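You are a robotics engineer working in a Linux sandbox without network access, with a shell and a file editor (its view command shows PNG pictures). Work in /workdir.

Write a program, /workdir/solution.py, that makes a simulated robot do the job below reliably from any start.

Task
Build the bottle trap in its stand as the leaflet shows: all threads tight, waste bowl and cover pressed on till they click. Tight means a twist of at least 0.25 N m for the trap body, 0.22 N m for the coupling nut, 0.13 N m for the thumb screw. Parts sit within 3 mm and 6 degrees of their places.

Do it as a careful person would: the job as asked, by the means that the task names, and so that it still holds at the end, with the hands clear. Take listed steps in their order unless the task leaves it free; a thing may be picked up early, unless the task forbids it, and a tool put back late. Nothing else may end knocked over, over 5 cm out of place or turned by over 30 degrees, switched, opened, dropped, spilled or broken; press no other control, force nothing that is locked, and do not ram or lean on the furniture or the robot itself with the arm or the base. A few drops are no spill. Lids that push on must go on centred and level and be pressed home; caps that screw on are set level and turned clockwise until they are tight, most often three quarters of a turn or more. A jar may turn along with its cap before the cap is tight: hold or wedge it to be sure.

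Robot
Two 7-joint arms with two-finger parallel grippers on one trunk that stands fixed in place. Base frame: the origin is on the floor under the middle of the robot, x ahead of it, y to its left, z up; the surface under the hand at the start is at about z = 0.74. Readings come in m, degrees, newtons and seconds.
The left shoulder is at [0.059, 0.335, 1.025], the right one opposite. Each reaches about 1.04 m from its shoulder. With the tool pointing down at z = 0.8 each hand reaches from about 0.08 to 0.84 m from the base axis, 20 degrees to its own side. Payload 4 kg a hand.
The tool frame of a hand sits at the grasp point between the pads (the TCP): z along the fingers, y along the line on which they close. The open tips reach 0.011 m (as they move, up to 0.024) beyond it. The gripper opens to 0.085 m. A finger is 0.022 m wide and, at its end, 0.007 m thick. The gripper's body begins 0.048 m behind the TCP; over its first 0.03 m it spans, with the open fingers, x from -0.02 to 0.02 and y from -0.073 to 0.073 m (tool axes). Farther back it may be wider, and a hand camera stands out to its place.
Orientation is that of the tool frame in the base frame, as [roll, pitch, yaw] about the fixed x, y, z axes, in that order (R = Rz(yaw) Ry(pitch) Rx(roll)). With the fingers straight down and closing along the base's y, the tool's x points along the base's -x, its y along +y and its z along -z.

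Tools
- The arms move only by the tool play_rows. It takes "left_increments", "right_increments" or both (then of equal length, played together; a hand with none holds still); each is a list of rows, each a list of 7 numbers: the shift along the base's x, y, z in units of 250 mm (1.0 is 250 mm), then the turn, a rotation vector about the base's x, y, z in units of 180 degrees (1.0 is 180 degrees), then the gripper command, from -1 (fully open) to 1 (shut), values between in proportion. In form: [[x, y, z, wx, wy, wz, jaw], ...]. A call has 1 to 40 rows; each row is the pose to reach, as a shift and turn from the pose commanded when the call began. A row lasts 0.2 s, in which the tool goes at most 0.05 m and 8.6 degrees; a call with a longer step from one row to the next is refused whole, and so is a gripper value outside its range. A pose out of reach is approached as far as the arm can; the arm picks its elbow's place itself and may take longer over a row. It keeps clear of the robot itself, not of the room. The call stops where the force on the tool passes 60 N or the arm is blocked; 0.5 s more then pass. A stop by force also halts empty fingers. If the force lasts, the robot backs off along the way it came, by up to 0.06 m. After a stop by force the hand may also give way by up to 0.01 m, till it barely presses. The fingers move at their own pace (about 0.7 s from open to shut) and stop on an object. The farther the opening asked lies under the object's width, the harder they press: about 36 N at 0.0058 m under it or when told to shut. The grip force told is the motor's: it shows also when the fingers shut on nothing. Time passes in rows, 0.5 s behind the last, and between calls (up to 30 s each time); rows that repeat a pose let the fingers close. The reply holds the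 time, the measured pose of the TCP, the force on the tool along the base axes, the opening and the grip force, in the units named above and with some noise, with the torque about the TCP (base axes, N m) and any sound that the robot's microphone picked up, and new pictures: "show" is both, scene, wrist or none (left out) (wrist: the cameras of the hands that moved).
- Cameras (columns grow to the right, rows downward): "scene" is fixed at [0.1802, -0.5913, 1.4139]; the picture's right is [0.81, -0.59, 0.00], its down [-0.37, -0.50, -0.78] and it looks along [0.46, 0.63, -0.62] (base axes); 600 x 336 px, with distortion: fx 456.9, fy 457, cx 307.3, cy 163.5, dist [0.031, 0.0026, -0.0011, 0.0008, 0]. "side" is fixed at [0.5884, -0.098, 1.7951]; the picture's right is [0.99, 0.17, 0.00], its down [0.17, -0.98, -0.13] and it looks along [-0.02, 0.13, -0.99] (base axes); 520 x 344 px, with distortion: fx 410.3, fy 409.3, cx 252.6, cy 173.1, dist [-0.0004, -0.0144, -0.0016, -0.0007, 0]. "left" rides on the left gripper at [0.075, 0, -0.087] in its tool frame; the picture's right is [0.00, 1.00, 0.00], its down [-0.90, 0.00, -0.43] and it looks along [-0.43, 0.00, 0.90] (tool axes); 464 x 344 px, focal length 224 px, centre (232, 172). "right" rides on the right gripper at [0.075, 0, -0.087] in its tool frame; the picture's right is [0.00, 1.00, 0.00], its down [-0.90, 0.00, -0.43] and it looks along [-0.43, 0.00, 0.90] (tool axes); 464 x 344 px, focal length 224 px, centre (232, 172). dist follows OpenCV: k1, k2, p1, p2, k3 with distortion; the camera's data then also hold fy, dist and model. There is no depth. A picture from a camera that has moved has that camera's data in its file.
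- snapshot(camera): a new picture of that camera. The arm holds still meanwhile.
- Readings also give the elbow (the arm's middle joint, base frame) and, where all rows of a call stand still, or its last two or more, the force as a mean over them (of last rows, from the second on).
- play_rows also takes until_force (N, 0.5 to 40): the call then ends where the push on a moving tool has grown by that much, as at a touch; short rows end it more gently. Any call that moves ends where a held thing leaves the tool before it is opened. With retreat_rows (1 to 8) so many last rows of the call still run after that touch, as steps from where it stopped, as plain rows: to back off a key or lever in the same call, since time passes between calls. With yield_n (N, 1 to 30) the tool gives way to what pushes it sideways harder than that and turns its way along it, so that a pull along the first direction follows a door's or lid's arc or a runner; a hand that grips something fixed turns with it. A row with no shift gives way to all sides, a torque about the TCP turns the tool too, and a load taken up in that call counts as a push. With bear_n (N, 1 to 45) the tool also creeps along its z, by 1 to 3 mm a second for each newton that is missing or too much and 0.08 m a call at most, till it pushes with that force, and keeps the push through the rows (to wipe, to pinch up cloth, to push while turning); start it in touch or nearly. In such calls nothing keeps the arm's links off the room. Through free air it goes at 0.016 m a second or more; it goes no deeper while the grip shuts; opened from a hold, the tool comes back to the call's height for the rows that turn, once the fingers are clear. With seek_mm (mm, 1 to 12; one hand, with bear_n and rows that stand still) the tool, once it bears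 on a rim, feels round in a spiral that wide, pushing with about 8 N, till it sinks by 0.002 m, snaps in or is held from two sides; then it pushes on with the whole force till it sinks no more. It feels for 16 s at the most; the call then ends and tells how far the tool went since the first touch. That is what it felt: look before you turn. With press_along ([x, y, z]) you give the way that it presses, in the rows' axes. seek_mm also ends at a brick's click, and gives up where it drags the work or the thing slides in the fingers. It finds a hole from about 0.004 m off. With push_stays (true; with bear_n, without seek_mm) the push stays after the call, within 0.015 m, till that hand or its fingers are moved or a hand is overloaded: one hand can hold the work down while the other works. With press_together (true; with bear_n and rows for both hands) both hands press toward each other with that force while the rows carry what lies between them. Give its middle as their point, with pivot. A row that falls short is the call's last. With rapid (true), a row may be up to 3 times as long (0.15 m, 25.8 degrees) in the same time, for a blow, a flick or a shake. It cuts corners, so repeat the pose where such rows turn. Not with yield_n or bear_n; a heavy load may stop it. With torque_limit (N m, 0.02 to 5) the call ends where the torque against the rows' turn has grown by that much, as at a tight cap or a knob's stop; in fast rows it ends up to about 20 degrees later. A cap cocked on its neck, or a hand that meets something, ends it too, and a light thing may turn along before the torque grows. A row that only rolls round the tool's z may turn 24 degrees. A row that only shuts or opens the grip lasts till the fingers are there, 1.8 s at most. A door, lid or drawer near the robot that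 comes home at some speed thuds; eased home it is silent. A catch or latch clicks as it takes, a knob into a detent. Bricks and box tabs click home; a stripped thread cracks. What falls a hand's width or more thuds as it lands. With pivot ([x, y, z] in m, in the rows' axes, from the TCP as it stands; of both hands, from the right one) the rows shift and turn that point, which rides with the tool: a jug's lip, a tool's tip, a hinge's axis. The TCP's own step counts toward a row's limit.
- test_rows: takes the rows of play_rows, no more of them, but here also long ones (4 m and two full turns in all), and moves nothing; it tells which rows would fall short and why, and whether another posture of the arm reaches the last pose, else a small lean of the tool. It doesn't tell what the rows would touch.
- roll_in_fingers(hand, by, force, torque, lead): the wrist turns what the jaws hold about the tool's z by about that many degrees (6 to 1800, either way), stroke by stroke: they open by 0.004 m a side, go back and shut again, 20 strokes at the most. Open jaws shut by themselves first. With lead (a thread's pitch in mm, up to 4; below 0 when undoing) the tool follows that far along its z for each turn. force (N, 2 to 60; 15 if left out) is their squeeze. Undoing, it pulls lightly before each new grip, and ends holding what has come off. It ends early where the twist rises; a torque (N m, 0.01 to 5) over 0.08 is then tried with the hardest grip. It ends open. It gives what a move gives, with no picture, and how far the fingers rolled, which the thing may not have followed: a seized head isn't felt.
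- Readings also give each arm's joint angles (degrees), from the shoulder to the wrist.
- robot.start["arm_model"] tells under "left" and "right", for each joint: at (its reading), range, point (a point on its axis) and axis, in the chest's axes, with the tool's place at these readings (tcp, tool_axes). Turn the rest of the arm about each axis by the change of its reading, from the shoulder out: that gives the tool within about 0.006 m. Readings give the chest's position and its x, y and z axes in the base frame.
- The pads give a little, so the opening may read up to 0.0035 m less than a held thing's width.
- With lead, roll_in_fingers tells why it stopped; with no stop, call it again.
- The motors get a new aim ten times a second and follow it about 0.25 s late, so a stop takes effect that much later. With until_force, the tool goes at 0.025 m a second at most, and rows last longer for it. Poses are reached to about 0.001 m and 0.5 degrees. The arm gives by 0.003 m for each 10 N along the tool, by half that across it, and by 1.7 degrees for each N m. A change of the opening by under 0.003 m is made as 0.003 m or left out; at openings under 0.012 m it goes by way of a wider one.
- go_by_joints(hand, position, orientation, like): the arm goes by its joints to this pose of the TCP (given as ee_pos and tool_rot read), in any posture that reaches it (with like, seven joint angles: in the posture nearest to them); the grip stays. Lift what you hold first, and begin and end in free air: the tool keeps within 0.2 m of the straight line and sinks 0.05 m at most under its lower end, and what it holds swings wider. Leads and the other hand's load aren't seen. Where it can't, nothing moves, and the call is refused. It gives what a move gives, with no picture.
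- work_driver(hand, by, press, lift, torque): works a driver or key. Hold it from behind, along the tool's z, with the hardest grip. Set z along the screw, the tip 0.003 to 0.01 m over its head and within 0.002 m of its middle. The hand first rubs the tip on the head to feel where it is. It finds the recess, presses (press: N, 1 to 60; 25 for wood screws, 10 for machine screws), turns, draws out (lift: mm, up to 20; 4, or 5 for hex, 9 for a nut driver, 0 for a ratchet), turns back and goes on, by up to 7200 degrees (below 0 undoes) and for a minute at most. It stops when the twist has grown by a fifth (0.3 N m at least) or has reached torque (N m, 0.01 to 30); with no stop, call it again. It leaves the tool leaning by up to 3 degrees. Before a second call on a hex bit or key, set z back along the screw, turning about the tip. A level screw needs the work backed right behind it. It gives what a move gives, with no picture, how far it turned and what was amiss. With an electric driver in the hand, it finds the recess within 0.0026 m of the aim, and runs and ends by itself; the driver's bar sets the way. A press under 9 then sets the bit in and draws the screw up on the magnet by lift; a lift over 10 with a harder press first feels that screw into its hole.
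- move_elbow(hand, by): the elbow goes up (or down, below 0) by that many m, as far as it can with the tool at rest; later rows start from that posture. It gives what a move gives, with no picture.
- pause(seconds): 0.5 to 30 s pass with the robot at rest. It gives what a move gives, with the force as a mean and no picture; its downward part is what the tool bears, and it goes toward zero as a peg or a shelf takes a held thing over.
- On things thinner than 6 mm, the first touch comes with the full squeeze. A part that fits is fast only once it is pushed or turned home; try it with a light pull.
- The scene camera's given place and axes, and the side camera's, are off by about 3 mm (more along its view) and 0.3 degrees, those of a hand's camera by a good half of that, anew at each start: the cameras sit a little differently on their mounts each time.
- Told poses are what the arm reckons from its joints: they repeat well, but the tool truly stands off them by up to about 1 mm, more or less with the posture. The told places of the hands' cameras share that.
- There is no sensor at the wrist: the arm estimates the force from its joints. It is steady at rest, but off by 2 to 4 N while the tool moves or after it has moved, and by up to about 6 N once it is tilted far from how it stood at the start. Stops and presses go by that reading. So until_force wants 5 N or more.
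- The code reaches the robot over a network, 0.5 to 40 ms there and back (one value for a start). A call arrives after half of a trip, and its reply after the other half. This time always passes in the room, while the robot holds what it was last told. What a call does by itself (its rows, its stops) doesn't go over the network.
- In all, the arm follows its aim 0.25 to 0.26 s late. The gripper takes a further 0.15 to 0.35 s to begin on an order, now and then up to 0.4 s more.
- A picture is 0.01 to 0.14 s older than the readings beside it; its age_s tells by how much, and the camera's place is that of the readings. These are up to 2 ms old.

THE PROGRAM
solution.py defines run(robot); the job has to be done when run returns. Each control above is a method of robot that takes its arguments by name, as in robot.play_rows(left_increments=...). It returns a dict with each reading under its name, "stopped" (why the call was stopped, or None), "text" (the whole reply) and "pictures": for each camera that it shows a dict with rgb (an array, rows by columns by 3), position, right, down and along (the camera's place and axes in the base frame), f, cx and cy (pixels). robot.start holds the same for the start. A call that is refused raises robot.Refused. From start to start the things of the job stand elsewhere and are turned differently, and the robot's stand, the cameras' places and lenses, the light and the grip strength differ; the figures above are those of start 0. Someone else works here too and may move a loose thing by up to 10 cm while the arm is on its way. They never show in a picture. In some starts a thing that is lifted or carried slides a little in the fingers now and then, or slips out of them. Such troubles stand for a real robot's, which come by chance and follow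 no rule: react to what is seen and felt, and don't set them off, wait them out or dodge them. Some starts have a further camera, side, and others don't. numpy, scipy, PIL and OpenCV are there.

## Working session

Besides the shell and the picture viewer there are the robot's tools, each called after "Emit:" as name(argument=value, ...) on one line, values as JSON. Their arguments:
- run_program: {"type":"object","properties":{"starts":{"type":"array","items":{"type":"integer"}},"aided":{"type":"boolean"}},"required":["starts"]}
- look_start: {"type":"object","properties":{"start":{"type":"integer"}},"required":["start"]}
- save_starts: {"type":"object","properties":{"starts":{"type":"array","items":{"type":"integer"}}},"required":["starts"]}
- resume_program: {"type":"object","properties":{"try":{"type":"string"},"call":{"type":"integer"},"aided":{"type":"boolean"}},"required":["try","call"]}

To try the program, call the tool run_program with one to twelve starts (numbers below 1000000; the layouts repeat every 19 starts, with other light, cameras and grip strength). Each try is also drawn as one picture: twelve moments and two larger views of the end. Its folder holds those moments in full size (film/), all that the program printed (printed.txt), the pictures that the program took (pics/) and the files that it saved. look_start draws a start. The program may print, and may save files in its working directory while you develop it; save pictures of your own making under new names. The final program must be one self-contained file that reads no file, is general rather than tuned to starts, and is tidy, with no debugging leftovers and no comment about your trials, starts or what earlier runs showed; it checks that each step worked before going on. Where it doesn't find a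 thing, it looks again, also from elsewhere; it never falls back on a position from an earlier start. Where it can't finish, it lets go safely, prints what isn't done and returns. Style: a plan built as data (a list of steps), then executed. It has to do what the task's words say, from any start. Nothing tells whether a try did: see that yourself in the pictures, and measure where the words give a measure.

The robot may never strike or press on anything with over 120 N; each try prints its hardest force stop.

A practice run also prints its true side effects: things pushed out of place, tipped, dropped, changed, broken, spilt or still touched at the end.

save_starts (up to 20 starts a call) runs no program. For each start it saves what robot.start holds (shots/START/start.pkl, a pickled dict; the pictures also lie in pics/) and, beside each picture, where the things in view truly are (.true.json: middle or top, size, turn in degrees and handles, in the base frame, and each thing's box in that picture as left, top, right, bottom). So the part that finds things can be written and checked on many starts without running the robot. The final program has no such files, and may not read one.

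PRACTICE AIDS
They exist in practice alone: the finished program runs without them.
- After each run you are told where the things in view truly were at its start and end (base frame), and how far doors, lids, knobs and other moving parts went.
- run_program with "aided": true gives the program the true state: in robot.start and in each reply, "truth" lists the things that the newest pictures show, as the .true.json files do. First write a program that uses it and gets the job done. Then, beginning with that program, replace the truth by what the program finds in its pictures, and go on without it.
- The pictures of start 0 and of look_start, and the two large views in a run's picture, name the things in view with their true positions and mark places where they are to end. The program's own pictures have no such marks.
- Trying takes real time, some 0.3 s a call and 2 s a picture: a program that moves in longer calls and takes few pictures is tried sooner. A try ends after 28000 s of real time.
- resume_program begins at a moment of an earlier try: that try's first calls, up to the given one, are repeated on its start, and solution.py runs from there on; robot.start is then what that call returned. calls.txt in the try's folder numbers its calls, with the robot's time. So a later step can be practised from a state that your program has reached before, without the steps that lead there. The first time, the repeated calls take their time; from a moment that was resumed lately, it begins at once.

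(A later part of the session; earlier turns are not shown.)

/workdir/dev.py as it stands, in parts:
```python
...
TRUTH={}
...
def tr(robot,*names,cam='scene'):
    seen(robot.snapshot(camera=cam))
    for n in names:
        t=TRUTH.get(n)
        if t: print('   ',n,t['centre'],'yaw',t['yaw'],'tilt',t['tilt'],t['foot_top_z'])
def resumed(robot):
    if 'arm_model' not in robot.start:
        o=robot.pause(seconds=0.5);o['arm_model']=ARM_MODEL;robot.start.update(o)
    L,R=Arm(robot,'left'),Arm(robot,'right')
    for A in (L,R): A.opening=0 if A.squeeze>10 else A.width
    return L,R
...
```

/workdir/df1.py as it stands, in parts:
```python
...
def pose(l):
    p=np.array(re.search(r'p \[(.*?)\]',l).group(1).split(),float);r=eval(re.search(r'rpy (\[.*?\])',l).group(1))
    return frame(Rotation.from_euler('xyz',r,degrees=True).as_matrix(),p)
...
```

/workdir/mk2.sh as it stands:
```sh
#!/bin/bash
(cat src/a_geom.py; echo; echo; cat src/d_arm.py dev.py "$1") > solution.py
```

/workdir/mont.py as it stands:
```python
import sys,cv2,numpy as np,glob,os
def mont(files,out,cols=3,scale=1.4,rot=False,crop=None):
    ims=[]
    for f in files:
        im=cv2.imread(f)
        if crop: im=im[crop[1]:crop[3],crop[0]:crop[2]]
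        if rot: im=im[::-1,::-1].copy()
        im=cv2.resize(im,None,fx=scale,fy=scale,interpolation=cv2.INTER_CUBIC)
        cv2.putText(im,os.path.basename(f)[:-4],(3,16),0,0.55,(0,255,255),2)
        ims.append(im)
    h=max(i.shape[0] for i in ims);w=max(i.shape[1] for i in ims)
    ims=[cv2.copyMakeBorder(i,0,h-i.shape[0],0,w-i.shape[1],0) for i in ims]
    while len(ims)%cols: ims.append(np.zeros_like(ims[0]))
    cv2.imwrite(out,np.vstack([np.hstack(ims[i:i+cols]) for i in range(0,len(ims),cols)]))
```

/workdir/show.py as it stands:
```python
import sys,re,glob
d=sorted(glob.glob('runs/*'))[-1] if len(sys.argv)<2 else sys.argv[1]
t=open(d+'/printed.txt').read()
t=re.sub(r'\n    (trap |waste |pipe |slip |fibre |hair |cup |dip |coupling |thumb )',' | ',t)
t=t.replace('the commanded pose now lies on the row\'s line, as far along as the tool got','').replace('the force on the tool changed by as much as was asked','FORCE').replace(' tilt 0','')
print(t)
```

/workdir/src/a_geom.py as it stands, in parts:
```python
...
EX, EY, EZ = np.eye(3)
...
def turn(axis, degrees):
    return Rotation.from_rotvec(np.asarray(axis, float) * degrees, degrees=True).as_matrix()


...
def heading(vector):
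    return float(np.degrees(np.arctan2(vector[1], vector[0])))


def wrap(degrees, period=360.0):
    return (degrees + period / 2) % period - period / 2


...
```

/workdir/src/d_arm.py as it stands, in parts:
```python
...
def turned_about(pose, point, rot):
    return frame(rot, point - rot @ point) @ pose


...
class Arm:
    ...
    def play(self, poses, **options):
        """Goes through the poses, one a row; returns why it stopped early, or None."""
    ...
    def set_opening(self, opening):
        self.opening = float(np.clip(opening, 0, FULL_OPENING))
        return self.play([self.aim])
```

View /workdir/runs/019_start7/film.png

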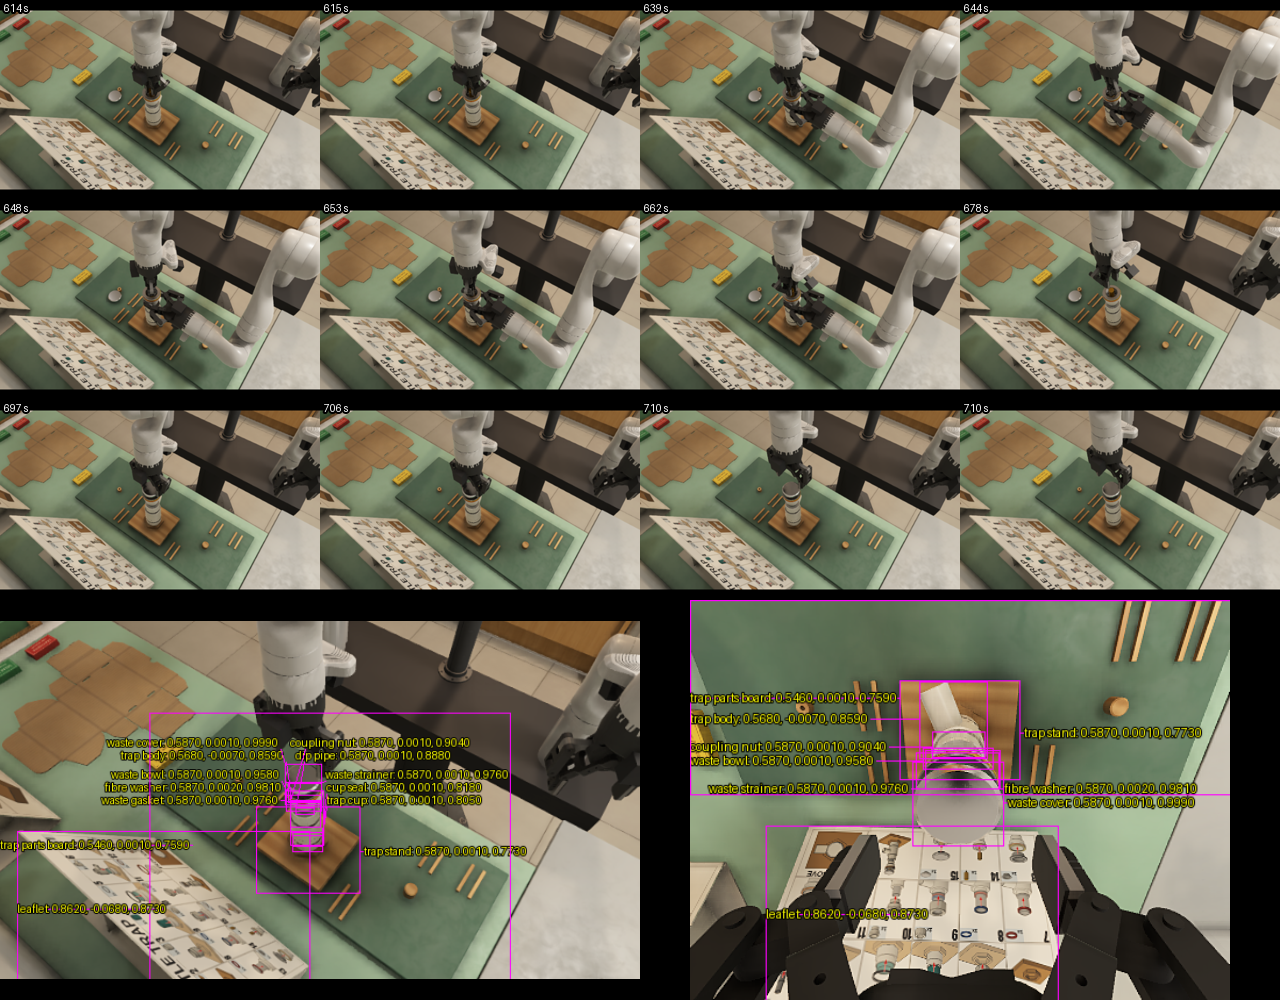

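```bash
cd /workdir; sed -n '468,492p' runs/019_start7/calls.txt | cut -c1-140; python3 - <<'E'
from mont import mont
import glob
f=sorted(glob.glob('runs/019_start7/pics/*left.png'))[-2:]+sorted(glob.glob('runs/019_start7/pics/*right.png'))[-2:]
print(f)
mont(f,'v/a.png',cols=2,scale=1.4,rot=True)
E
```

```text
468 613.5 s play_rows
469 614.2 s play_rows
470 614.9 s play_rows
471 615.0 s snapshot
472 615.7 s play_rows
473 617.0 s play_rows
474 617.8 s play_rows
475 619.5 s play_rows
476 621.2 s play_rows
477 622.9 s play_rows
478 624.6 s play_rows
479 626.4 s play_rows
480 628.1 s play_rows
481 629.4 s play_rows
482 630.3 s play_rows
483 630.3 s snapshot
484 631.6 s play_rows
485 631.6 s snapshot
486 633.5 s play_rows
487 634.6 s play_rows
488 635.7 s play_rows
489 636.8 s play_rows
490 638.0 s play_rows
491 639.1 s play_rows
492 639.1 s snapshot
['runs/019_start7/pics/539_left.png', 'runs/019_start7/pics/541_left.png', 'runs/019_start7/pics/593_right.png', 'runs/019_start7/pics/608_right.png']
```

View /workdir/v/a.png

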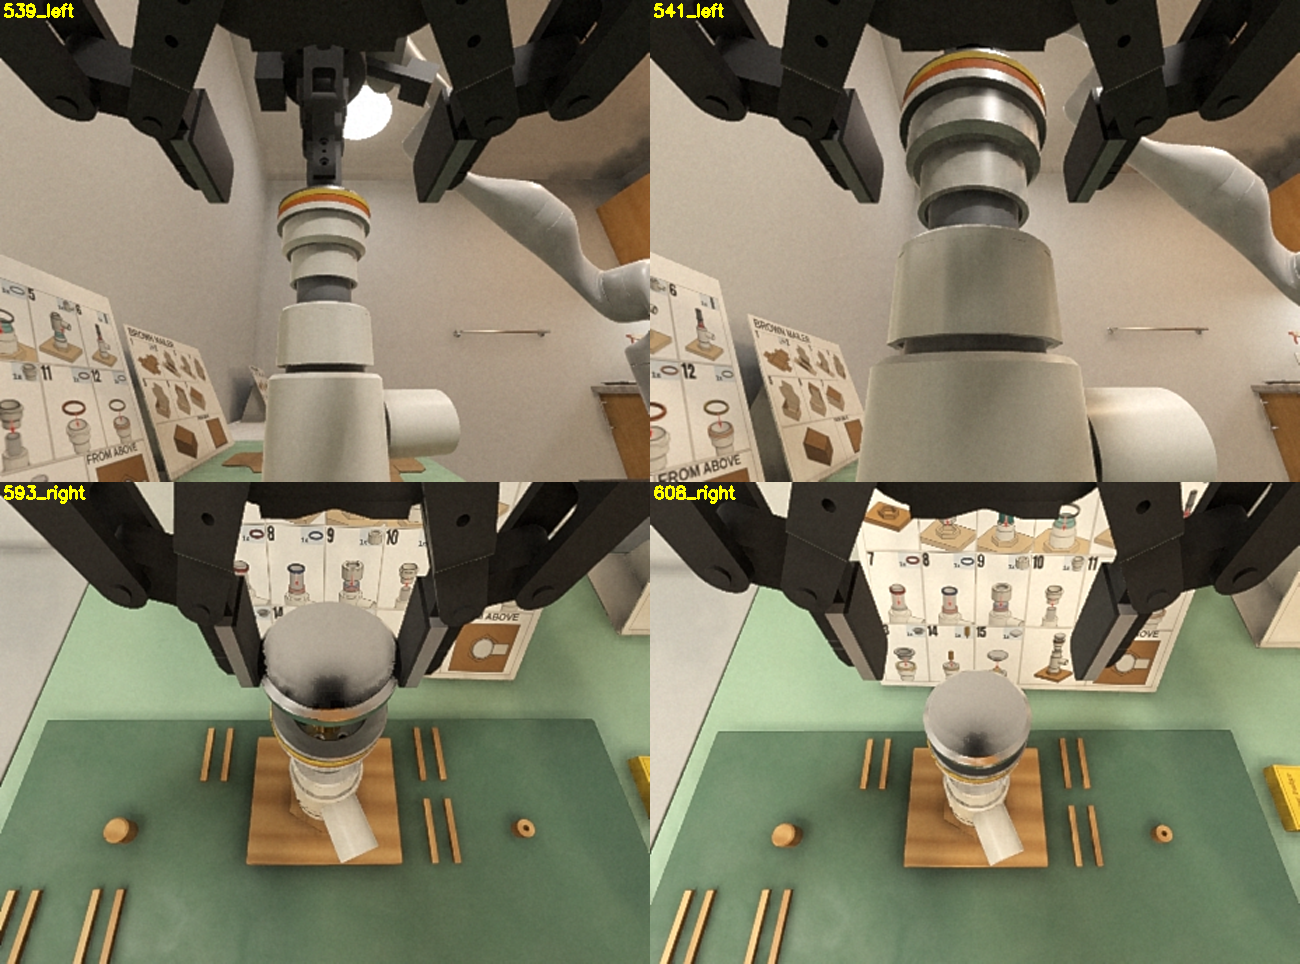

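```bash
cd /workdir; cat > e8.py <<'E'
def run(robot):
    L,R=resumed(robot);T=TRUTH
    def mean(tag,n=8):
        v=[]
        for i in range(n):
            o=robot.pause(seconds=0.5 if i%2 else 2);v.append([o['right_ft_torque'][2],o['left_ft_torque'][2]])
        v=np.array(v);print(tag,'R',v[:,0],'mean %.3f'%v[:,0].mean(),'L mean %.3f sd %.3f'%(v[:,1].mean(),v[:,1].std()))
    def spin(d,step=8,**kw):
        n=int(np.ceil(abs(d)/step));a=R.aim;y0=heading(R.pose[:3,0])
        s=R.play([turned_about(a,a[:3,3],turn(EZ,-d*(i+1)/n)) for i in range(n)],**kw);print('spin',d,kw,'went %.1f'%wrap(y0-heading(R.pose[:3,0])),R.torque,(s or '')[:90],[l for l in R.reply['text'].split('\n') if 'heard' in l])
    R.set_opening(0.03);spin(10);mean('free cw');R.set_opening(0);mean('grip');tr(robot,'thumb screw')
    for lim in (0.08,0.12,0.16,0.2,0.25):
        spin(40,4,torque_limit=lim);mean('held',6);R.set_opening(0.03);mean('open',6);tr(robot,'thumb screw');R.set_opening(0)
    R.set_opening(0.03);spin(-60,20);R.set_opening(0)
    spin(120,10);mean('held',6);R.set_opening(0.03);mean('open',6);tr(robot,'thumb screw','waste bowl')
    spin(-120,20)
    o=robot.roll_in_fingers(hand='right',by=90,force=60,torque=0.3,lead=1);print(o['text'][-400:]);tr(robot,'thumb screw','waste bowl')
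E
./mk2.sh e8.py
```

```text
(no output)
```

Emit:
resume_program(try="019_start7", call=487, aided=true)

```text
start 7: the program ran to its end; ended at 834 s after 121 calls; force stops 0; side effects: st bowl is still touched; picture: runs/020_start7/film.png
truly, at the start (base frame, m): trap cup middle [0.461, 0.131, 0.785], turned -90.0 degrees; hair sieve middle [0.46, 0.032, 0.78], turned -22.0 degrees; cup seal middle [0.641, 0.131, 0.765], turned -90.0 degrees; dip pipe middle [0.551, 0.221, 0.819], turned -90.0 degrees; pipe washer middle [0.461, 0.221, 0.766], turned -90.0 degrees; slip ring middle [0.461, 0.306, 0.765], turned -90.0 degrees; waste gasket middle [0.551, -0.129, 0.765], turned -90.0 degrees; fibre washer middle [0.641, -0.129, 0.765], turned -90.0 degrees; waste strainer middle [0.478, -0.285, 0.765], turned -161.0 degrees; trap body middle [0.641, 0.241, 0.794], turned 90.0 degrees; coupling nut middle [0.544, 0.335, 0.77], turned 14.0 degrees; waste bowl middle [0.461, -0.129, 0.78], turned -90.0 degrees; thumb screw middle [0.492, -0.203, 0.765], turned -143.0 degrees; waste cover middle [0.59, -0.21, 0.765], turned 71.0 degrees; trap stand middle [0.586, 0.001, 0.773], turned -90.0 degrees; trap parts board middle [0.546, 0.001, 0.759], turned -90.0 degrees
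truly, at the end (base frame, m): trap cup middle [0.587, 0.001, 0.805], turned -92.0 degrees; cup seal middle [0.587, 0.001, 0.818], turned -92.0 degrees; dip pipe middle [0.586, 0.001, 0.888], turned -146.0 degrees; waste gasket middle [0.586, 0.001, 0.976], turned -10.0 degrees; fibre washer middle [0.586, 0.001, 0.981], turned -11.0 degrees; waste strainer middle [0.586, 0.001, 0.976], turned -84.0 degrees; trap body middle [0.568, -0.006, 0.859], turned -158.0 degrees; coupling nut middle [0.587, 0.001, 0.904], turned 101.0 degrees; waste bowl middle [0.586, 0.001, 0.958], turned -9.0 degrees; thumb screw middle [0.586, 0.001, 0.979], turned -35.0 degrees; waste cover middle [0.59, -0.21, 0.765], turned 71.0 degrees; trap stand middle [0.587, 0.001, 0.773], turned -90.0 degrees; trap parts board middle [0.546, 0.001, 0.759], turned -90.0 degrees; leaflet middle [0.862, -0.068, 0.873], turned -92.0 degrees
spin 40 {'torque_limit': 0.12} went 0.8 [ 0.43  0.21 -0.25] stopped in row 2 (right hand): the torque grew by the amount asked; the commanded pose is  []
held R [-0.29 -0.2  -0.26 -0.3  -0.15 -0.1 ] mean -0.217 L mean 0.475 sd 0.066
open R [-0.21 -0.2  -0.21 -0.21 -0.21 -0.2 ] mean -0.207 L mean 0.480 sd 0.010
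    thumb screw [0.587, 0.001, 0.979] yaw 0.0 tilt 0 [0.958, 1.001]
spin 40 {'torque_limit': 0.16} went 1.5 [ 0.17  0.14 -0.19] stopped in row 2 (right hand): the torque grew by the amount asked; the commanded pose is  []
held R [-0.05 -0.12 -0.17 -0.08 -0.18 -0.24] mean -0.140 L mean 0.488 sd 0.058
open R [-0.15 -0.15 -0.15 -0.15 -0.15 -0.16] mean -0.152 L mean 0.508 sd 0.012
    thumb screw [0.587, 0.001, 0.979] yaw -2.0 tilt 0 [0.958, 1.001]
spin 40 {'torque_limit': 0.2} went 17.6 [ 0.14  0.17 -0.27] stopped in row 6 (right hand): the torque grew by the amount asked; the commanded pose is  []
held R [-0.07 -0.05 -0.18 -0.15 -0.26 -0.27] mean -0.163 L mean 0.428 sd 0.082
open R [-0.16 -0.17 -0.17 -0.17 -0.17 -0.17] mean -0.168 L mean 0.422 sd 0.007
    thumb screw [0.587, 0.001, 0.979] yaw -18.0 tilt 0 [0.958, 1.001]
spin 40 {'torque_limit': 0.25} went 7.2 [ 0.16  0.5  -0.27] stopped in row 3 (right hand): the torque grew by the amount asked; the commanded pose is  []
held R [-0.26 -0.08 -0.16 -0.17 -0.22 -0.1 ] mean -0.165 L mean 0.420 sd 0.054
open R [-0.17 -0.17 -0.16 -0.16 -0.16 -0.17] mean -0.165 L mean 0.432 sd 0.007
    thumb screw [0.586, 0.001, 0.979] yaw -23.0 tilt 0 [0.958, 1.001]
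spin -60 {} went -60.6 [ 0.1   0.3  -0.23]  []
spin 120 {} went 119.6 [0.12 0.37 0.1 ]  []
held R [-0.17  0.01 -0.13 -0.03 -0.02 -0.21] mean -0.092 L mean 0.398 sd 0.081
open R [-0.13 -0.13 -0.13 -0.13 -0.13 -0.13] mean -0.130 L mean 0.448 sd 0.011
    thumb screw [0.586, 0.001, 0.979] yaw -32.0 tilt 0 [0.958, 1.001]
    waste bowl [0.586, 0.001, 0.958] yaw -9.0 tilt 0 [0.934, 0.982]
spin -120 {} went -119.9 [ 0.14  0.05 -0.18]  []
, 0.1, 91.4]
right_force: [2.3, -0.4, -1.1]
right_mean force: [2.15, -0.45, -1.24]
right_ft_torque: [0.13, 0.24, -0.32]
right_width: 0.0264
right_grasp_force: 0.1
right_joint angles: [25.4, 48.9, -21.2, 39.8, 15.8, 93.4, 52.6]
right_elbow: [0.3481, -0.2, 1.3032]
chest position: [0.0001, -0.0001, 1.0247]
chest axes: [[1.0, 0.0, 0.0], [0.0, 1.0, 0.0], [0.0, 0.0, 1.0]]
fingers rolled: 90.0
strokes: 2
    thumb screw [0.586, 0.001, 0.979] yaw -35.0 tilt 0 [0.958, 1.001]
    waste bowl [0.586, 0.001, 0.958] yaw -9.0 tilt 0 [0.934, 0.982]
```

```bash
cd /workdir; cat runs/020*/printed.txt | cut -c1-260
```

```text
spin 10 {} went 10.0 [ 0.17  0.25 -0.14]  []
free cw R [-0.14 -0.14 -0.14 -0.14 -0.14 -0.14 -0.14 -0.14] mean -0.140 L mean 0.444 sd 0.009
grip R [-0.02 -0.19 -0.18 -0.03 -0.08 -0.17 -0.12 -0.07] mean -0.107 L mean 0.450 sd 0.065
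    thumb screw [0.587, 0.001, 0.979] yaw 23.0 tilt 0 [0.958, 1.001]
spin 40 {'torque_limit': 0.08} went 23.1 [ 0.34  0.19 -0.34] stopped in row 7 (right hand): the torque grew by the amount asked; the commanded pose is  []
held R [-0.26 -0.32 -0.12 -0.15 -0.31 -0.23] mean -0.232 L mean 0.507 sd 0.068
open R [-0.23 -0.23 -0.23 -0.23 -0.23 -0.23] mean -0.230 L mean 0.512 sd 0.011
    thumb screw [0.587, 0.001, 0.979] yaw 0.0 tilt 0 [0.958, 1.001]
spin 40 {'torque_limit': 0.12} went 0.8 [ 0.43  0.21 -0.25] stopped in row 2 (right hand): the torque grew by the amount asked; the commanded pose is  []
held R [-0.29 -0.2  -0.26 -0.3  -0.15 -0.1 ] mean -0.217 L mean 0.475 sd 0.066
open R [-0.21 -0.2  -0.21 -0.21 -0.21 -0.2 ] mean -0.207 L mean 0.480 sd 0.010
    thumb screw [0.587, 0.001, 0.979] yaw 0.0 tilt 0 [0.958, 1.001]
spin 40 {'torque_limit': 0.16} went 1.5 [ 0.17  0.14 -0.19] stopped in row 2 (right hand): the torque grew by the amount asked; the commanded pose is  []
held R [-0.05 -0.12 -0.17 -0.08 -0.18 -0.24] mean -0.140 L mean 0.488 sd 0.058
open R [-0.15 -0.15 -0.15 -0.15 -0.15 -0.16] mean -0.152 L mean 0.508 sd 0.012
    thumb screw [0.587, 0.001, 0.979] yaw -2.0 tilt 0 [0.958, 1.001]
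spin 40 {'torque_limit': 0.2} went 17.6 [ 0.14  0.17 -0.27] stopped in row 6 (right hand): the torque grew by the amount asked; the commanded pose is  []
held R [-0.07 -0.05 -0.18 -0.15 -0.26 -0.27] mean -0.163 L mean 0.428 sd 0.082
open R [-0.16 -0.17 -0.17 -0.17 -0.17 -0.17] mean -0.168 L mean 0.422 sd 0.007
    thumb screw [0.587, 0.001, 0.979] yaw -18.0 tilt 0 [0.958, 1.001]
spin 40 {'torque_limit': 0.25} went 7.2 [ 0.16  0.5  -0.27] stopped in row 3 (right hand): the torque grew by the amount asked; the commanded pose is  []
held R [-0.26 -0.08 -0.16 -0.17 -0.22 -0.1 ] mean -0.165 L mean 0.420 sd 0.054
open R [-0.17 -0.17 -0.16 -0.16 -0.16 -0.17] mean -0.165 L mean 0.432 sd 0.007
    thumb screw [0.586, 0.001, 0.979] yaw -23.0 tilt 0 [0.958, 1.001]
spin -60 {} went -60.6 [ 0.1   0.3  -0.23]  []
spin 120 {} went 119.6 [0.12 0.37 0.1 ]  []
held R [-0.17  0.01 -0.13 -0.03 -0.02 -0.21] mean -0.092 L mean 0.398 sd 0.081
open R [-0.13 -0.13 -0.13 -0.13 -0.13 -0.13] mean -0.130 L mean 0.448 sd 0.011
    thumb screw [0.586, 0.001, 0.979] yaw -32.0 tilt 0 [0.958, 1.001]
    waste bowl [0.586, 0.001, 0.958] yaw -9.0 tilt 0 [0.934, 0.982]
spin -120 {} went -119.9 [ 0.14  0.05 -0.18]  []
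, 0.1, 91.4]
right_force: [2.3, -0.4, -1.1]
right_mean force: [2.15, -0.45, -1.24]
right_ft_torque: [0.13, 0.24, -0.32]
right_width: 0.0264
right_grasp_force: 0.1
right_joint angles: [25.4, 48.9, -21.2, 39.8, 15.8, 93.4, 52.6]
right_elbow: [0.3481, -0.2, 1.3032]
chest position: [0.0001, -0.0001, 1.0247]
chest axes: [[1.0, 0.0, 0.0], [0.0, 1.0, 0.0], [0.0, 0.0, 1.0]]
fingers rolled: 90.0
strokes: 2
    thumb screw [0.586, 0.001, 0.979] yaw -35.0 tilt 0 [0.958, 1.001]
    waste bowl [0.586, 0.001, 0.958] yaw -9.0 tilt 0 [0.934, 0.982]
```

```bash
cd /workdir; for r in 008 009 010; do echo == $r; python3 show.py runs/${r}_start7 | cut -c1-190 | head -48; done
```

```text
== 008
 l [586.1   1.5 912.5] yaw -12.0 F [-0.1 -1.5  6.6] T [ 0.31 -0.02  0.15] w 42.0 g 35.4 q7 142.4
roll l [586.4   1.4 911.9] yaw -11.9 F [-1.3 -0.9  0.1] T [ 0.22 -0.25  0.12] w 62.0 g 0.1 q7 142.7 fingers rolled: 180.0 strokes: 3
{'stopped': None, 'clock': 119.3, 'fingers rolled': 180.0, 'strokes': 3, 'pictures': {}} 119.3 | body [0.59, 0.021, 0.863] yaw 78.0 [0.825, 0.901] | cup [0.586, 0.001, 0.805] yaw -92.0 [0.77
roll l [585.    1.5 911.1] yaw -12.0 F [-1.2 -1.   0.7] T [ 0.2  -0.24  0.07] w 62.0 g 0.0 q7 142.9 fingers rolled: 180.0 strokes: 3
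 146.1 | body [0.582, -0.018, 0.862] yaw -102.0 [0.824, 0.9] | cup [0.586, 0.002, 0.805] yaw -93.0 [0.776, 0.834]
roll l [584.7   1.7 910.6] yaw -12.1 F [-1.4 -1.9  0.6] T [ 0.2  -0.24  0.15] w 62.0 g 0.1 q7 143.2 fingers rolled: 180.0 strokes: 3
 172.8 | body [0.59, 0.021, 0.861] yaw 79.0 [0.823, 0.899] | cup [0.586, 0.002, 0.805] yaw -93.0 [0.776, 0.834]
roll l [584.1   1.8 909.8] yaw -12.2 F [ 0.  -1.6  1.4] T [ 0.24 -0.08  0.06] w 62.0 g 0.1 q7 143.3 fingers rolled: 180.0 strokes: 3
 198.9 | body [0.582, -0.018, 0.86] yaw -101.0 [0.822, 0.898] | cup [0.586, 0.002, 0.805] yaw -93.0 [0.776, 0.834]
roll l [584.    2.5 909.1] yaw -12.5 F [-0.9  0.1  0.8] T [-0.02 -0.09  0.12] w 62.0 g 0.2 q7 143.7 fingers rolled: 180.0 strokes: 3
 225.6 | body [0.589, 0.021, 0.859] yaw 80.0 [0.821, 0.897] | cup [0.586, 0.002, 0.805] yaw -95.0 [0.776, 0.834]
roll l [583.5   2.2 909.3] yaw 93.7 F [-0.6 -0.9  0.7] T [ 0.05 -0.1   0.05] w 62.8 g 0.0 q7 47.7 fingers rolled: 8.0 strokes: 2 stopped: the twist at the wrist rose to the torque asked for
 247.4 | body [0.593, 0.018, 0.859] yaw 65.0 [0.821, 0.897] | cup [0.584, 0.0, 0.805] yaw -107.0 [0.776, 0.834]
roll l [583.8   2.3 908.9] yaw 80.7 F [-0.1 -1.4  0.9] T [ 0.32 -0.07  0.05] w 61.6 g 0.1 q7 59.5 fingers rolled: 9.0 strokes: 2 stopped: the twist at the wrist rose to the torque asked for
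 260.8 | body [0.596, 0.015, 0.859] yaw 50.0 [0.821, 0.897] | cup [0.583, -0.001, 0.805] yaw -121.0 [0.776, 0.834]
roll l [584.1   2.4 909.3] yaw 60.9 F [-1.4 -0.3  0.1] T [ 0.13 -0.31  0.12] w 61.6 g 0.0 q7 77.3 fingers rolled: 8.0 strokes: 2 stopped: the twist at the wrist rose to the torque asked for
 274.1 | body [0.601, 0.01, 0.859] yaw 29.0 [0.821, 0.897] | cup [0.583, 0.0, 0.805] yaw -141.0 [0.776, 0.834]

== 009
down l [586.3   1.3 913.6] yaw -55.2 F [-1.7 -1.3  1.3] T [ 0.16 -0.34  0.13] w 42.0 g 35.0 q7 -145.6 stopped in row 21 (left hand): FORCE;  | body [0.57, -0.01, 0.865] yaw -145.0 [0.827, 0.
spin l [586.6   1.1 912. ] yaw 5.0 F [-0.8  0.7  6.8] T [ 0.15 -0.03  0.05] w 42.0 g 35.3 q7 126.5 | body [0.588, -0.019, 0.863] yaw -85.0 [0.825, 0.901] | cup [0.586, 0.001, 0.805] yaw -92.
spin l [586.6   0.9 910.5] yaw 5.2 F [-1.2  1.8  9.1] T [ 0.02 -0.07 -0.09] w 41.6 g 36.2 q7 141.5 | body [0.605, -0.008, 0.862] yaw -25.0 [0.823, 0.9] | cup [0.586, 0.001, 0.805] yaw -93.0 
spin l [585.6   1.2 908.7] yaw 5.0 F [0.  0.6 7.3] T [ 0.11 -0.04  0.06] w 41.2 g 35.2 q7 141.9 | body [0.601, 0.014, 0.86] yaw 40.0 [0.822, 0.898] | cup [0.586, 0.001, 0.805] yaw -92.0 [0.7
spin l [586.2   1.4 907.5] yaw 145.2 F [-0.9 -0.3  7.6] T [ 0.2  -0.37  0.19] w 41.6 g 35.3 q7 15.5 | body [0.577, -0.017, 0.859] yaw -118.0 [0.821, 0.897] | cup [0.586, 0.001, 0.805] yaw -9
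bear l [586.9   1.2 907.4] yaw 145.1 F [-3.9  2.2 25.7] T [0.42 0.04 0.11] w 41.6 g 35.2 q7 15.6
t l [586.9   1.  907.4] yaw 142.0 F [-4.   2.5 25.6] T [0.31 0.03 0.1 ] w 41.6 g 35.1 q7 18.3 | body [0.576, -0.017, 0.859] yaw -121.0 [0.821, 0.897] | cup [0.587, 0.001, 0.805] yaw -91.0 [0
t l [587.    0.9 907.4] yaw 139.1 F [-4.4  1.9 25.2] T [0.22 0.   0.21] w 41.6 g 35.1 q7 20.8 | body [0.576, -0.016, 0.859] yaw -124.0 [0.821, 0.897] | cup [0.587, 0.001, 0.805] yaw -91.0 [0
t l [587.1   0.9 907.3] yaw 136.1 F [-5.2  2.1 25.5] T [0.18 0.16 0.13] w 41.6 g 35.6 q7 23.6 | body [0.575, -0.016, 0.859] yaw -127.0 [0.821, 0.897] | cup [0.587, 0.001, 0.805] yaw -91.0 [0
t l [587.2   0.8 907.3] yaw 133.2 F [-5.2  2.1 23.9] T [ 0.17 -0.02  0.07] w 41.6 g 35.4 q7 26.2 | body [0.574, -0.015, 0.859] yaw -130.0 [0.821, 0.897] | cup [0.587, 0.001, 0.805] yaw -91.0
t l [587.2   0.4 907.4] yaw 130.1 F [-5.4  3.  25.3] T [0.06 0.01 0.16] w 41.6 g 35.8 q7 28.9 | body [0.573, -0.014, 0.859] yaw -133.0 [0.821, 0.897] | cup [0.587, 0.001, 0.805] yaw -91.0 [0
t l [587.    0.6 907.4] yaw 127.0 F [-3.9  3.4 23.9] T [0.07 0.27 0.07] w 41.6 g 36.2 q7 31.8 | body [0.572, -0.014, 0.859] yaw -136.0 [0.821, 0.897] | cup [0.587, 0.001, 0.805] yaw -91.0 [0
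t l [587.2   0.4 907.4] yaw 124.0 F [-4.2  3.2 25.3] T [0.04 0.32 0.13] w 41.6 g 35.6 q7 34.4 | body [0.572, -0.013, 0.859] yaw -139.0 [0.821, 0.897] | cup [0.587, 0.001, 0.805] yaw -91.0 [0
t l [587.1   0.6 907.4] yaw 121.1 F [-4.3  3.  25.1] T [0.18 0.35 0.21] w 41.6 g 35.4 q7 37.0 | body [0.571, -0.012, 0.859] yaw -142.0 [0.821, 0.897] | cup [0.587, 0.001, 0.805] yaw -91.0 [0
t l [587.2   0.6 907.4] yaw 118.0 F [-3.4  2.4 24.5] T [0.16 0.46 0.17] w 41.6 g 35.6 q7 39.8 | body [0.571, -0.011, 0.859] yaw -145.0 [0.821, 0.897] | cup [0.587, 0.001, 0.805] yaw -91.0 [0
t l [587.2   0.5 907.4] yaw 115.2 F [-3.6  3.  24.5] T [0.21 0.38 0.24] w 41.6 g 35.4 q7 42.2 | body [0.57, -0.01, 0.859] yaw -147.0 [0.821, 0.897] | cup [0.587, 0.001, 0.805] yaw -91.0 [0.7
t l [587.2   0.5 907.4] yaw 112.6 F [-4.   3.3 23.9] T [0.21 0.38 0.23] w 41.6 g 35.1 q7 44.6 | body [0.57, -0.01, 0.859] yaw -150.0 [0.821, 0.897] | cup [0.587, 0.001, 0.805] yaw -91.0 [0.7
t l [587.2   0.3 907.4] yaw 109.3 F [-3.6  2.9 25.3] T [0.3  0.33 0.22] w 41.6 g 35.1 q7 47.4 | body [0.569, -0.009, 0.859] yaw -152.0 [0.821, 0.897] | cup [0.587, 0.001, 0.805] yaw -91.0 [0
t l [587.2   0.1 907.4] yaw 106.3 F [-3.1  1.9 25. ] T [0.2  0.42 0.22] w 41.2 g 35.0 q7 50.1 | body [0.569, -0.008, 0.859] yaw -154.0 [0.821, 0.897] | cup [0.587, 0.001, 0.805] yaw -92.0 [0
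t l [587.2   0.1 907.4] yaw 103.9 F [-4.9  3.6 25.4] T [0.1  0.25 0.58] w 41.2 g 35.2 q7 52.2 | body [0.568, -0.007, 0.859] yaw -156.0 [0.821, 0.897] | cup [0.587, 0.001, 0.805] yaw -93.0 [0
t l [587.1  -0.2 907.3] yaw 101.0 F [-3.6  2.5 24.4] T [0.09 0.45 0.66] w 41.2 g 34.8 q7 54.8 | body [0.568, -0.007, 0.859] yaw -158.0 [0.821, 0.897] | cup [0.587, 0.001, 0.805] yaw -93.0 [0
t l [587.1  -0.7 907.3] yaw 98.2 F [-3.2  0.7 24.6] T [0.24 0.36 0.75] w 41.2 g 35.4 q7 57.2 | body [0.568, -0.006, 0.859] yaw -159.0 [0.821, 0.897] | cup [0.587, 0.001, 0.805] yaw -93.0 [0.
t l [586.9  -1.2 907.1] yaw 95.3 F [-3.5  0.6 25.9] T [0.13 0.41 0.8 ] w 41.6 g 35.5 q7 59.8 | body [0.568, -0.006, 0.859] yaw -160.0 [0.821, 0.897] | cup [0.587, 0.001, 0.805] yaw -93.0 [0.
t l [586.9  -2.1 907.3] yaw 92.1 F [-3.2  0.1 25.2] T [0.19 0.4  0.77] w 41.6 g 36.0 q7 62.6 | body [0.568, -0.006, 0.859] yaw -160.0 [0.821, 0.897] | cup [0.587, 0.001, 0.805] yaw -93.0 [0.
t l [586.7  -3.  907.2] yaw 89.1 F [-2.9 -1.8 25.4] T [0.1  0.35 0.59] w 42.0 g 36.0 q7 65.3 | body [0.568, -0.006, 0.859] yaw -160.0 [0.821, 0.897] | cup [0.587, 0.001, 0.805] yaw -93.0 [0.
t l [586.1  -3.9 907.3] yaw 85.9 F [-2. -3. 24.] T [0.11 0.21 0.65] w 42.0 g 35.2 q7 68.2 | body [0.568, -0.006, 0.859] yaw -160.0 [0.821, 0.897] | cup [0.587, 0.001, 0.805] yaw -93.0 [0.776
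t l [585.9  -4.6 907.3] yaw 82.6 F [-4.6 -4.1 26.3] T [0.27 0.24 0.55] w 41.6 g 35.7 q7 71.0 | body [0.568, -0.006, 0.859] yaw -160.0 [0.821, 0.897] | cup [0.587, 0.001, 0.805] yaw -93.0 [0.
t l [585.6  -5.4 907.3] yaw 79.3 F [-4.2 -4.3 25.7] T [0.24 0.27 0.44] w 41.6 g 35.2 q7 73.7 | body [0.568, -0.006, 0.859] yaw -160.0 [0.821, 0.897] | cup [0.587, 0.001, 0.805] yaw -93.0 [0.

== 010
    trap body [0.568, -0.007, 0.859] yaw -158.0 [0.821, 0.897] | stand [0.587, 0.001, 0.773] yaw -90.0 [0.756, 0.79]
pick dip pipe l [550.5 221.1 886. ] yaw -0.1 F [ 0.2 -0.4  1.4] T [0.13 0.03 0.19] w 32.0 g 35.5 q7 164.9
place tip z 931.1 l [587.1   1.3 954.6] yaw -0.0 F [-0.3 -0.9  7.7] T [0.31 0.21 0.23] w 32.0 g 35.5 q7 146.6 | pipe [0.587, 0.001, 0.888] yaw -90.0 [0.825, 0.952]
pick pipe washer l [460.6 221.  785.8] yaw -0.0 F [-2.2 -0.7  3.4] T [ 0.05 -0.28  0.11] w 38.8 g 0.1 q7 156.1
up l [ 460.6  221.8 1000.2] yaw 0.0 F [-0.2 -0.7  0.2] T [ 0.05 -0.12  0.  ] w 38.8 g 0.0 q7 161.0
place tip z 896.6 l [587.4   1.2 919. ] yaw -0.0 F [ 0.1 -1.8  4.8] T [ 0.16 -0.16  0.12] w 38.8 g 0.6 q7 143.2 | washer [0.461, 0.222, 0.766] yaw -90.0 [0.763, 0.77] | washer [0.461, 0.222,
pick slip ring l [460.4 306.  786.3] yaw -0.0 F [-0.5 -0.6  0.7] T [ 0.05 -0.19  0.1 ] w 40.8 g 17.2 q7 156.0
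up l [460.6 306.  999.3] yaw 0.1 F [-0.4 -0.4  0.4] T [0.11 0.02 0.07] w 40.4 g 16.0 q7 166.8
place tip z 902.4 l [587.1   2.  924.8] yaw 0.1 F [-1.1 -0.3  1.4] T [ 0.15 -0.14  0.2 ] w 40.4 g 20.9 q7 136.9 | ring [0.587, 0.002, 0.902] yaw -82.0 [0.9, 0.905] | ring [0.586, 0.001, 0.90
pick coupling nut l [543.7 335.9 784.5] yaw -60.1 F [-0.1 -0.5  2. ] T [-0.02 -0.01  0.14] w 50.8 g 35.3 q7 -91.6
up l [ 543.5  335.7 1019.7] yaw -60.0 F [ 0.1 -1.3  0.6] T [ 0.21 -0.11  0.04] w 50.8 g 35.1 q7 -103.2
place tip z 900.5 l [586.7   1.7 921.4] yaw -60.1 F [ 0.  -1.   3.2] T [0.19 0.   0.13] w 50.0 g 34.1 q7 -136.8 stopped in row 40 (left hand): FORCE;  | nut [0.587, 0.001, 0.907] yaw 18.0 [0
spin l [587.9   1.2 920.7] yaw -160.0 F [-3.4  0.6 18.7] T [0.52 0.28 0.14] w 50.0 g 34.4 q7 -46.2 | nut [0.587, 0.001, 0.907] yaw -82.0 [0.892, 0.921] | body [0.569, -0.007, 0.859] yaw -156
spin l [587.5  -0.1 920. ] yaw 100.0 F [-4.5  2.1 19.9] T [0.08 0.05 0.18] w 50.0 g 33.9 q7 44.1 | nut [0.587, 0.0, 0.906] yaw 178.0 [0.891, 0.921] | body [0.569, -0.008, 0.859] yaw -156.0 [
spin l [587.1  -0.  919.2] yaw 0.2 F [-6.1  2.3 20.9] T [0.1  0.16 0.08] w 50.0 g 34.0 q7 134.5 | nut [0.588, 0.0, 0.906] yaw 78.0 [0.891, 0.92] | body [0.569, -0.008, 0.859] yaw -156.0 [0.8
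spin l [588.5   1.6 909.3] yaw -160.0 F [-2.2 -0.2 20.1] T [ 0.03 -0.04  0.09] w 50.8 g 35.8 q7 -33.4 | nut [0.587, 0.001, 0.905] yaw -22.0 [0.89, 0.92] | body [0.569, -0.007, 0.859] yaw -15
spin l [587.7  -0.6 908.4] yaw 100.2 F [-3.9 -0.2 20.9] T [0.13 0.27 0.14] w 50.8 g 35.3 q7 56.1 | nut [0.587, 0.001, 0.904] yaw -121.0 [0.89, 0.919] | body [0.569, -0.007, 0.859] yaw -156.0
spin l [586.2   0.9 907.7] yaw 0.1 F [-5.6  1.  19.6] T [0.34 0.25 0.08] w 50.8 g 35.9 q7 145.0 | nut [0.588, 0.001, 0.904] yaw 139.0 [0.889, 0.918] | body [0.569, -0.007, 0.859] yaw -156.0 
spin l [587.3   2.3 906. ] yaw -92.9 F [-1.6 -0.5  1.6] T [ 0.15 -0.16  0.17] w 50.8 g 35.2 q7 -91.4 stopped in row 4 (left hand): the torque grew by the amount asked; the commanded pose is 
```

```bash
cd /workdir; for r in 007 012 016; do echo == $r; python3 show.py runs/${r}_start7 | cut -c1-200 | head -14; done; ls runs/007_start7/pics/*.png | tr '\n' ' ' | sed 's#runs/007_start7/pics/##g'; echo; cat runs/007_start7/calls.txt | awk '{printf "%s:%s ",$1,substr($4,1,2)}'
```

```text
== 007
pick trap cup l [461.2 131.1 820.7] yaw 0.1 F [-0.9 -0.3  0.3] T [ 0.1  -0.21  0.15] w 52.0 g 35.0 q7 124.8 
place tip z 820.2 l [586.3   0.7 840.9] yaw 0.1 F [-1.  -1.6  1.9] T [ 0.34 -0.17  0.07] w 52.0 g 35.2 q7 129.9 stopped in row 16 (left hand): FORCE; the commanded pose now lies on the row's line, as 
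pick hair sieve l [459.4  32.3 813.1] yaw 0.0 F [-1.9 -0.4  1.1] T [ 0.03 -0.28  0.1 ] w 44.8 g 35.0 q7 116.5 
place tip z 834.0 l [586.4   1.4 855.9] yaw -0.0 F [-1.4  0.7  2.6] T [-0.03 -0.19  0.13] w 44.8 g 36.0 q7 130.4 stopped in row 27 (left hand): FORCE; the commanded pose now lies on the row's line, as
pick cup seal l [641.2 131.6 787. ] yaw 39.9 F [-2.7  0.4  7.1] T [ 0.33 -0.01  0.05] w 27.2 g 35.7 q7 105.1 
place tip z 849.3 l [585.9   0.3 868.3] yaw 39.9 F [-1.2  0.4  2.1] T [-0.08 -0.15  0.1 ] w 27.2 g 35.8 q7 94.6 stopped in row 9 (left hand): FORCE;  stopped in row 9 (left hand): FORCE;  | seal [0.58
pick trap body l [640.8 221.6 842.5] yaw 179.8 F [-1.8 -0.8  1.1] T [ 0.19 -0.32  0.  ] w 42.0 g 35.7 q7 -10.1 
place tip z 891.4 l [586.2   1.2 913.7] yaw 179.8 F [-0.4 -1.5  1.5] T [ 0.19 -0.09  0.05] w 42.0 g 35.5 q7 -31.7 stopped in row 23 (left hand): FORCE; the commanded pose now lies on the row's line, a
turn l [586.1   1.1 913.5] yaw 155.8 F [-2.2 -1.   8.4] T [ 0.   -0.17  0.11] w 42.0 g 36.1 q7 -10.0  | body [0.594, 0.019, 0.865] yaw 66.0 [0.827, 0.903]
turn l [585.9   1.6 913.3] yaw 132.1 F [-1.1 -1.2  5.6] T [ 0.05 -0.04  0.12] w 42.0 g 36.1 q7 11.5  | body [0.601, 0.015, 0.865] yaw 42.0 [0.827, 0.903]
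turn l [586.1   1.6 913.2] yaw 108.2 F [-1.8 -0.1  7.1] T [ 0.08 -0.08  0.07] w 42.0 g 35.9 q7 33.2  | body [0.605, 0.007, 0.865] yaw 18.0 [0.826, 0.903]
turn l [586.2   1.8 913.1] yaw 84.1 F [-1.1  0.4  7.2] T [0.17 0.13 0.12] w 42.0 g 35.4 q7 55.1  | body [0.606, -0.001, 0.864] yaw -6.0 [0.826, 0.903]
turn l [586.4   1.7 913. ] yaw 60.2 F [-0.6  0.5  5.5] T [0.09 0.23 0.07] w 42.0 g 35.8 q7 76.8  | body [0.603, -0.009, 0.864] yaw -30.0 [0.826, 0.902]
turn l [586.5   1.6 912.8] yaw 35.9 F [-1.3  0.4  7.9] T [ 0.11 -0.13  0.12] w 42.0 g 35.1 q7 98.8  | body [0.598, -0.015, 0.864] yaw -54.0 [0.826, 0.902]
== 012
    trap stand [0.587, 0.001, 0.773] yaw -90.0 [0.756, 0.79]
pick pipe washer l [461.5 221.1 787.3] yaw 0.0 F [-2.4 -1.5  2.5] T [ 0.17 -0.24  0.13] w 25.2 g 3.3 q7 157.5
up l [ 461.8  221.3 1001. ] yaw -0.0 F [ 0.1 -0.8  0.6] T [ 0.1  -0.02 -0.04] w 25.2 g 3.6 q7 160.7 | washer [0.461, 0.221, 0.98] yaw -90.0 tilt 1 [0.976, 0.984] | washer [0.588, 0.001, 0.957] yaw -90
open l [587.9   1.  978.3] yaw -0.0 F [-0.6 -1.3  1.6] T [ 0.19 -0.04  0.06] w 30.4 g 1.2 q7 144.0
    [0.588, 0.001, 0.955] 0
open l [587.9   1.  978.4] yaw -0.0 F [-0.6 -1.3  1.5] T [ 0.19 -0.04  0.07] w 36.0 g 0.6 q7 144.0
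    [0.588, 0.001, 0.955] 1
open l [587.9   1.  978.4] yaw -0.0 F [-0.6 -1.4  1.6] T [ 0.2  -0.05  0.06] w 38.8 g 0.1 q7 144.0
    [0.587, 0.001, 0.903] 0
open l [587.9   1.  978.4] yaw -0.0 F [-0.6 -1.3  1.7] T [ 0.18 -0.04  0.06] w 41.6 g 0.1 q7 144.0
    [0.587, 0.001, 0.903] 0
open l [587.9   1.  978.4] yaw -0.0 F [-0.6 -1.3  1.6] T [ 0.19 -0.04  0.06] w 50.8 g 0.0 q7 144.0
    [0.587, 0.001, 0.903] 0
pick slip ring l [462.  305.8 786.7] yaw -0.1 F [-1.1 -1.4  0.5] T [ 0.26 -0.13 -0.01] w 40.8 g 21.2 q7 156.9
== 016
    waste bowl [0.587, 0.002, 0.958] yaw -90.0 [0.934, 0.982]
pick waste gasket r [ 552.5 -129.1  787. ] yaw -90.1 F [ 0.7 -0.3  5.6] T [ 0.05  0.2  -0.09] w 27.6 g 35.3 q7 53.7
up r [ 552.2 -129.8 1039.3] yaw -90.1 F [-0.1 -0.6 -0.8] T [ 0.22 -0.02 -0.14] w 27.6 g 35.6 q7 59.3 | gasket [0.552, -0.129, 1.019] yaw -90.0 tilt 2 [1.015, 1.022] | gasket [0.587, 0.001, 0.988] yaw 
    45 [0.587, 0.001, 0.984] 1
    52 [0.588, 0.002, 0.977] 0
    57 [0.588, 0.002, 0.977] 0
    61 [0.588, 0.002, 0.977] 0
    70 [0.588, 0.002, 0.977] 0
pick fibre washer r [ 642.  -129.4  782.8] yaw -90.1 F [ 1.1  0.6 -1.1] T [-0.02  0.08 -0.16] w 59.6 g 20.1 q7 59.3
place tip z 979.9 r [588.7   2.1 998.9] yaw -90.1 F [ 1.8 -2.2  1.3] T [ 0.36  0.15 -0.07] w 59.6 g 20.0 q7 51.0 stopped in row 14 (right hand): FORCE;  | washer [0.588, 0.002, 0.981] yaw -90.0 [0.979
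pick waste strainer r [ 477.3 -285.4  787.3] yaw -90.0 F [ 2.1 -0.3 -0.3] T [ 0.09  0.18 -0.1 ] w 59.2 g 35.7 q7 68.1
up r [ 476.9 -285.7 1050.2] yaw -90.0 F [ 1.5 -0.6 -1. ] T [ 0.12  0.04 -0.07] w 59.2 g 35.8 q7 77.3
place tip z 983.4 r [ 586.1    1.5 1002.6] yaw -90.1 F [2.9 0.1 5.3] T [ 0.11  0.33 -0.18] w 59.2 g 36.0 q7 50.8 | strainer [0.586, 0.002, 0.98] yaw -161.0 [0.971, 0.99] | strainer [0.587, 0.002, 0.97
[-0.4045 -0.2939 -0.866 ] [ 0.7006  0.509  -0.5   ]
000_left.png 000_right.png 000_scene.png 000_side.png 007_left.png 015_left.png 021_left.png 022_scene.png 028_left.png 036_left.png 042_left.png 043_scene.png 048_left.png 054_left.png 058_left.png 064_left.png 065_scene.png 071_left.png 077_left.png 080_left.png 083_left.png 084_scene.png 086_scene.png 088_scene.png 090_scene.png 092_scene.png 094_scene.png 096_scene.png 098_scene.png 100_scene.png 
1:pl 2:pl 3:pl 4:pl 5:pl 6:sn 7:pl 8:pl 9:pl 10:pl 11:pl 12:pl 13:sn 14:pl 15:pl 16:pl 17:pl 18:sn 19:sn 20:pl 21:pl 22:pl 23:pl 24:sn 25:pl 26:pl 27:pl 28:pl 29:pl 30:pl 31:sn 32:pl 33:pl 34:pl 35:pl 36:sn 37:sn 38:pl 39:pl 40:pl 41:pl 42:sn 43:pl 44:pl 45:pl 46:pl 47:sn 48:pl 49:pl 50:sn 51:pl 52:pl 53:pl 54:pl 55:sn 56:sn 57:pl 58:pl 59:pl 60:pl 61:sn 62:pl 63:pl 64:pl 65:pl 66:sn 67:pl 68:pl 69:sn 70:pl 71:sn 72:sn 73:pl 74:sn 75:pl 76:sn 77:pl 78:sn 79:pl 80:sn 81:pl 82:sn 83:pl 84:sn 85:pl 86:sn 87:pl 88:sn 
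```

```bash
cd /workdir; python3 - <<'E'
from mont import mont
import glob
f=['runs/007_start7/pics/054_left.png','runs/007_start7/pics/058_left.png','runs/007_start7/pics/064_left.png']
g=sorted(glob.glob('runs/012_start7/pics/*left.png'));print(g);f+=g[2:5]
g=sorted(glob.glob('runs/016_start7/pics/*right.png'));print(g);f+=g[2:5]
mont(f,'v/a.png',cols=3,scale=2.2,rot=True,crop=(132,90,332,270))
E
```

```text
['runs/012_start7/pics/183_left.png', 'runs/012_start7/pics/188_left.png', 'runs/012_start7/pics/192_left.png', 'runs/012_start7/pics/195_left.png', 'runs/012_start7/pics/197_left.png', 'runs/012_start7/pics/199_left.png', 'runs/012_start7/pics/201_left.png', 'runs/012_start7/pics/203_left.png', 'runs/012_start7/pics/210_left.png', 'runs/012_start7/pics/215_left.png', 'runs/012_start7/pics/218_left.png', 'runs/012_start7/pics/221_left.png', 'runs/012_start7/pics/226_left.png', 'runs/012_start7/pics/232_left.png', 'runs/012_start7/pics/238_left.png', 'runs/012_start7/pics/241_left.png', 'runs/012_start7/pics/244_left.png']
['runs/016_start7/pics/317_right.png', 'runs/016_start7/pics/322_right.png', 'runs/016_start7/pics/326_right.png', 'runs/016_start7/pics/329_right.png', 'runs/016_start7/pics/331_right.png', 'runs/016_start7/pics/333_right.png', 'runs/016_start7/pics/335_right.png', 'runs/016_start7/pics/337_right.png', 'runs/016_start7/pics/343_right.png', 'runs/016_start7/pics/348_right.png', 'runs/016_start7/pics/351_right.png', 'runs/016_start7/pics/357_right.png', 'runs/016_start7/pics/363_right.png', 'runs/016_start7/pics/368_right.png', 'runs/016_start7/pics/371_right.png', 'runs/016_start7/pics/377_right.png', 'runs/016_start7/pics/381_right.png', 'runs/016_start7/pics/385_right.png', 'runs/016_start7/pics/387_right.png', 'runs/016_start7/pics/391_right.png',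 'runs/016_start7/pics/393_right.png', 'runs/016_start7/pics/396_right.png', 'runs/016_start7/pics/398_right.png']
```

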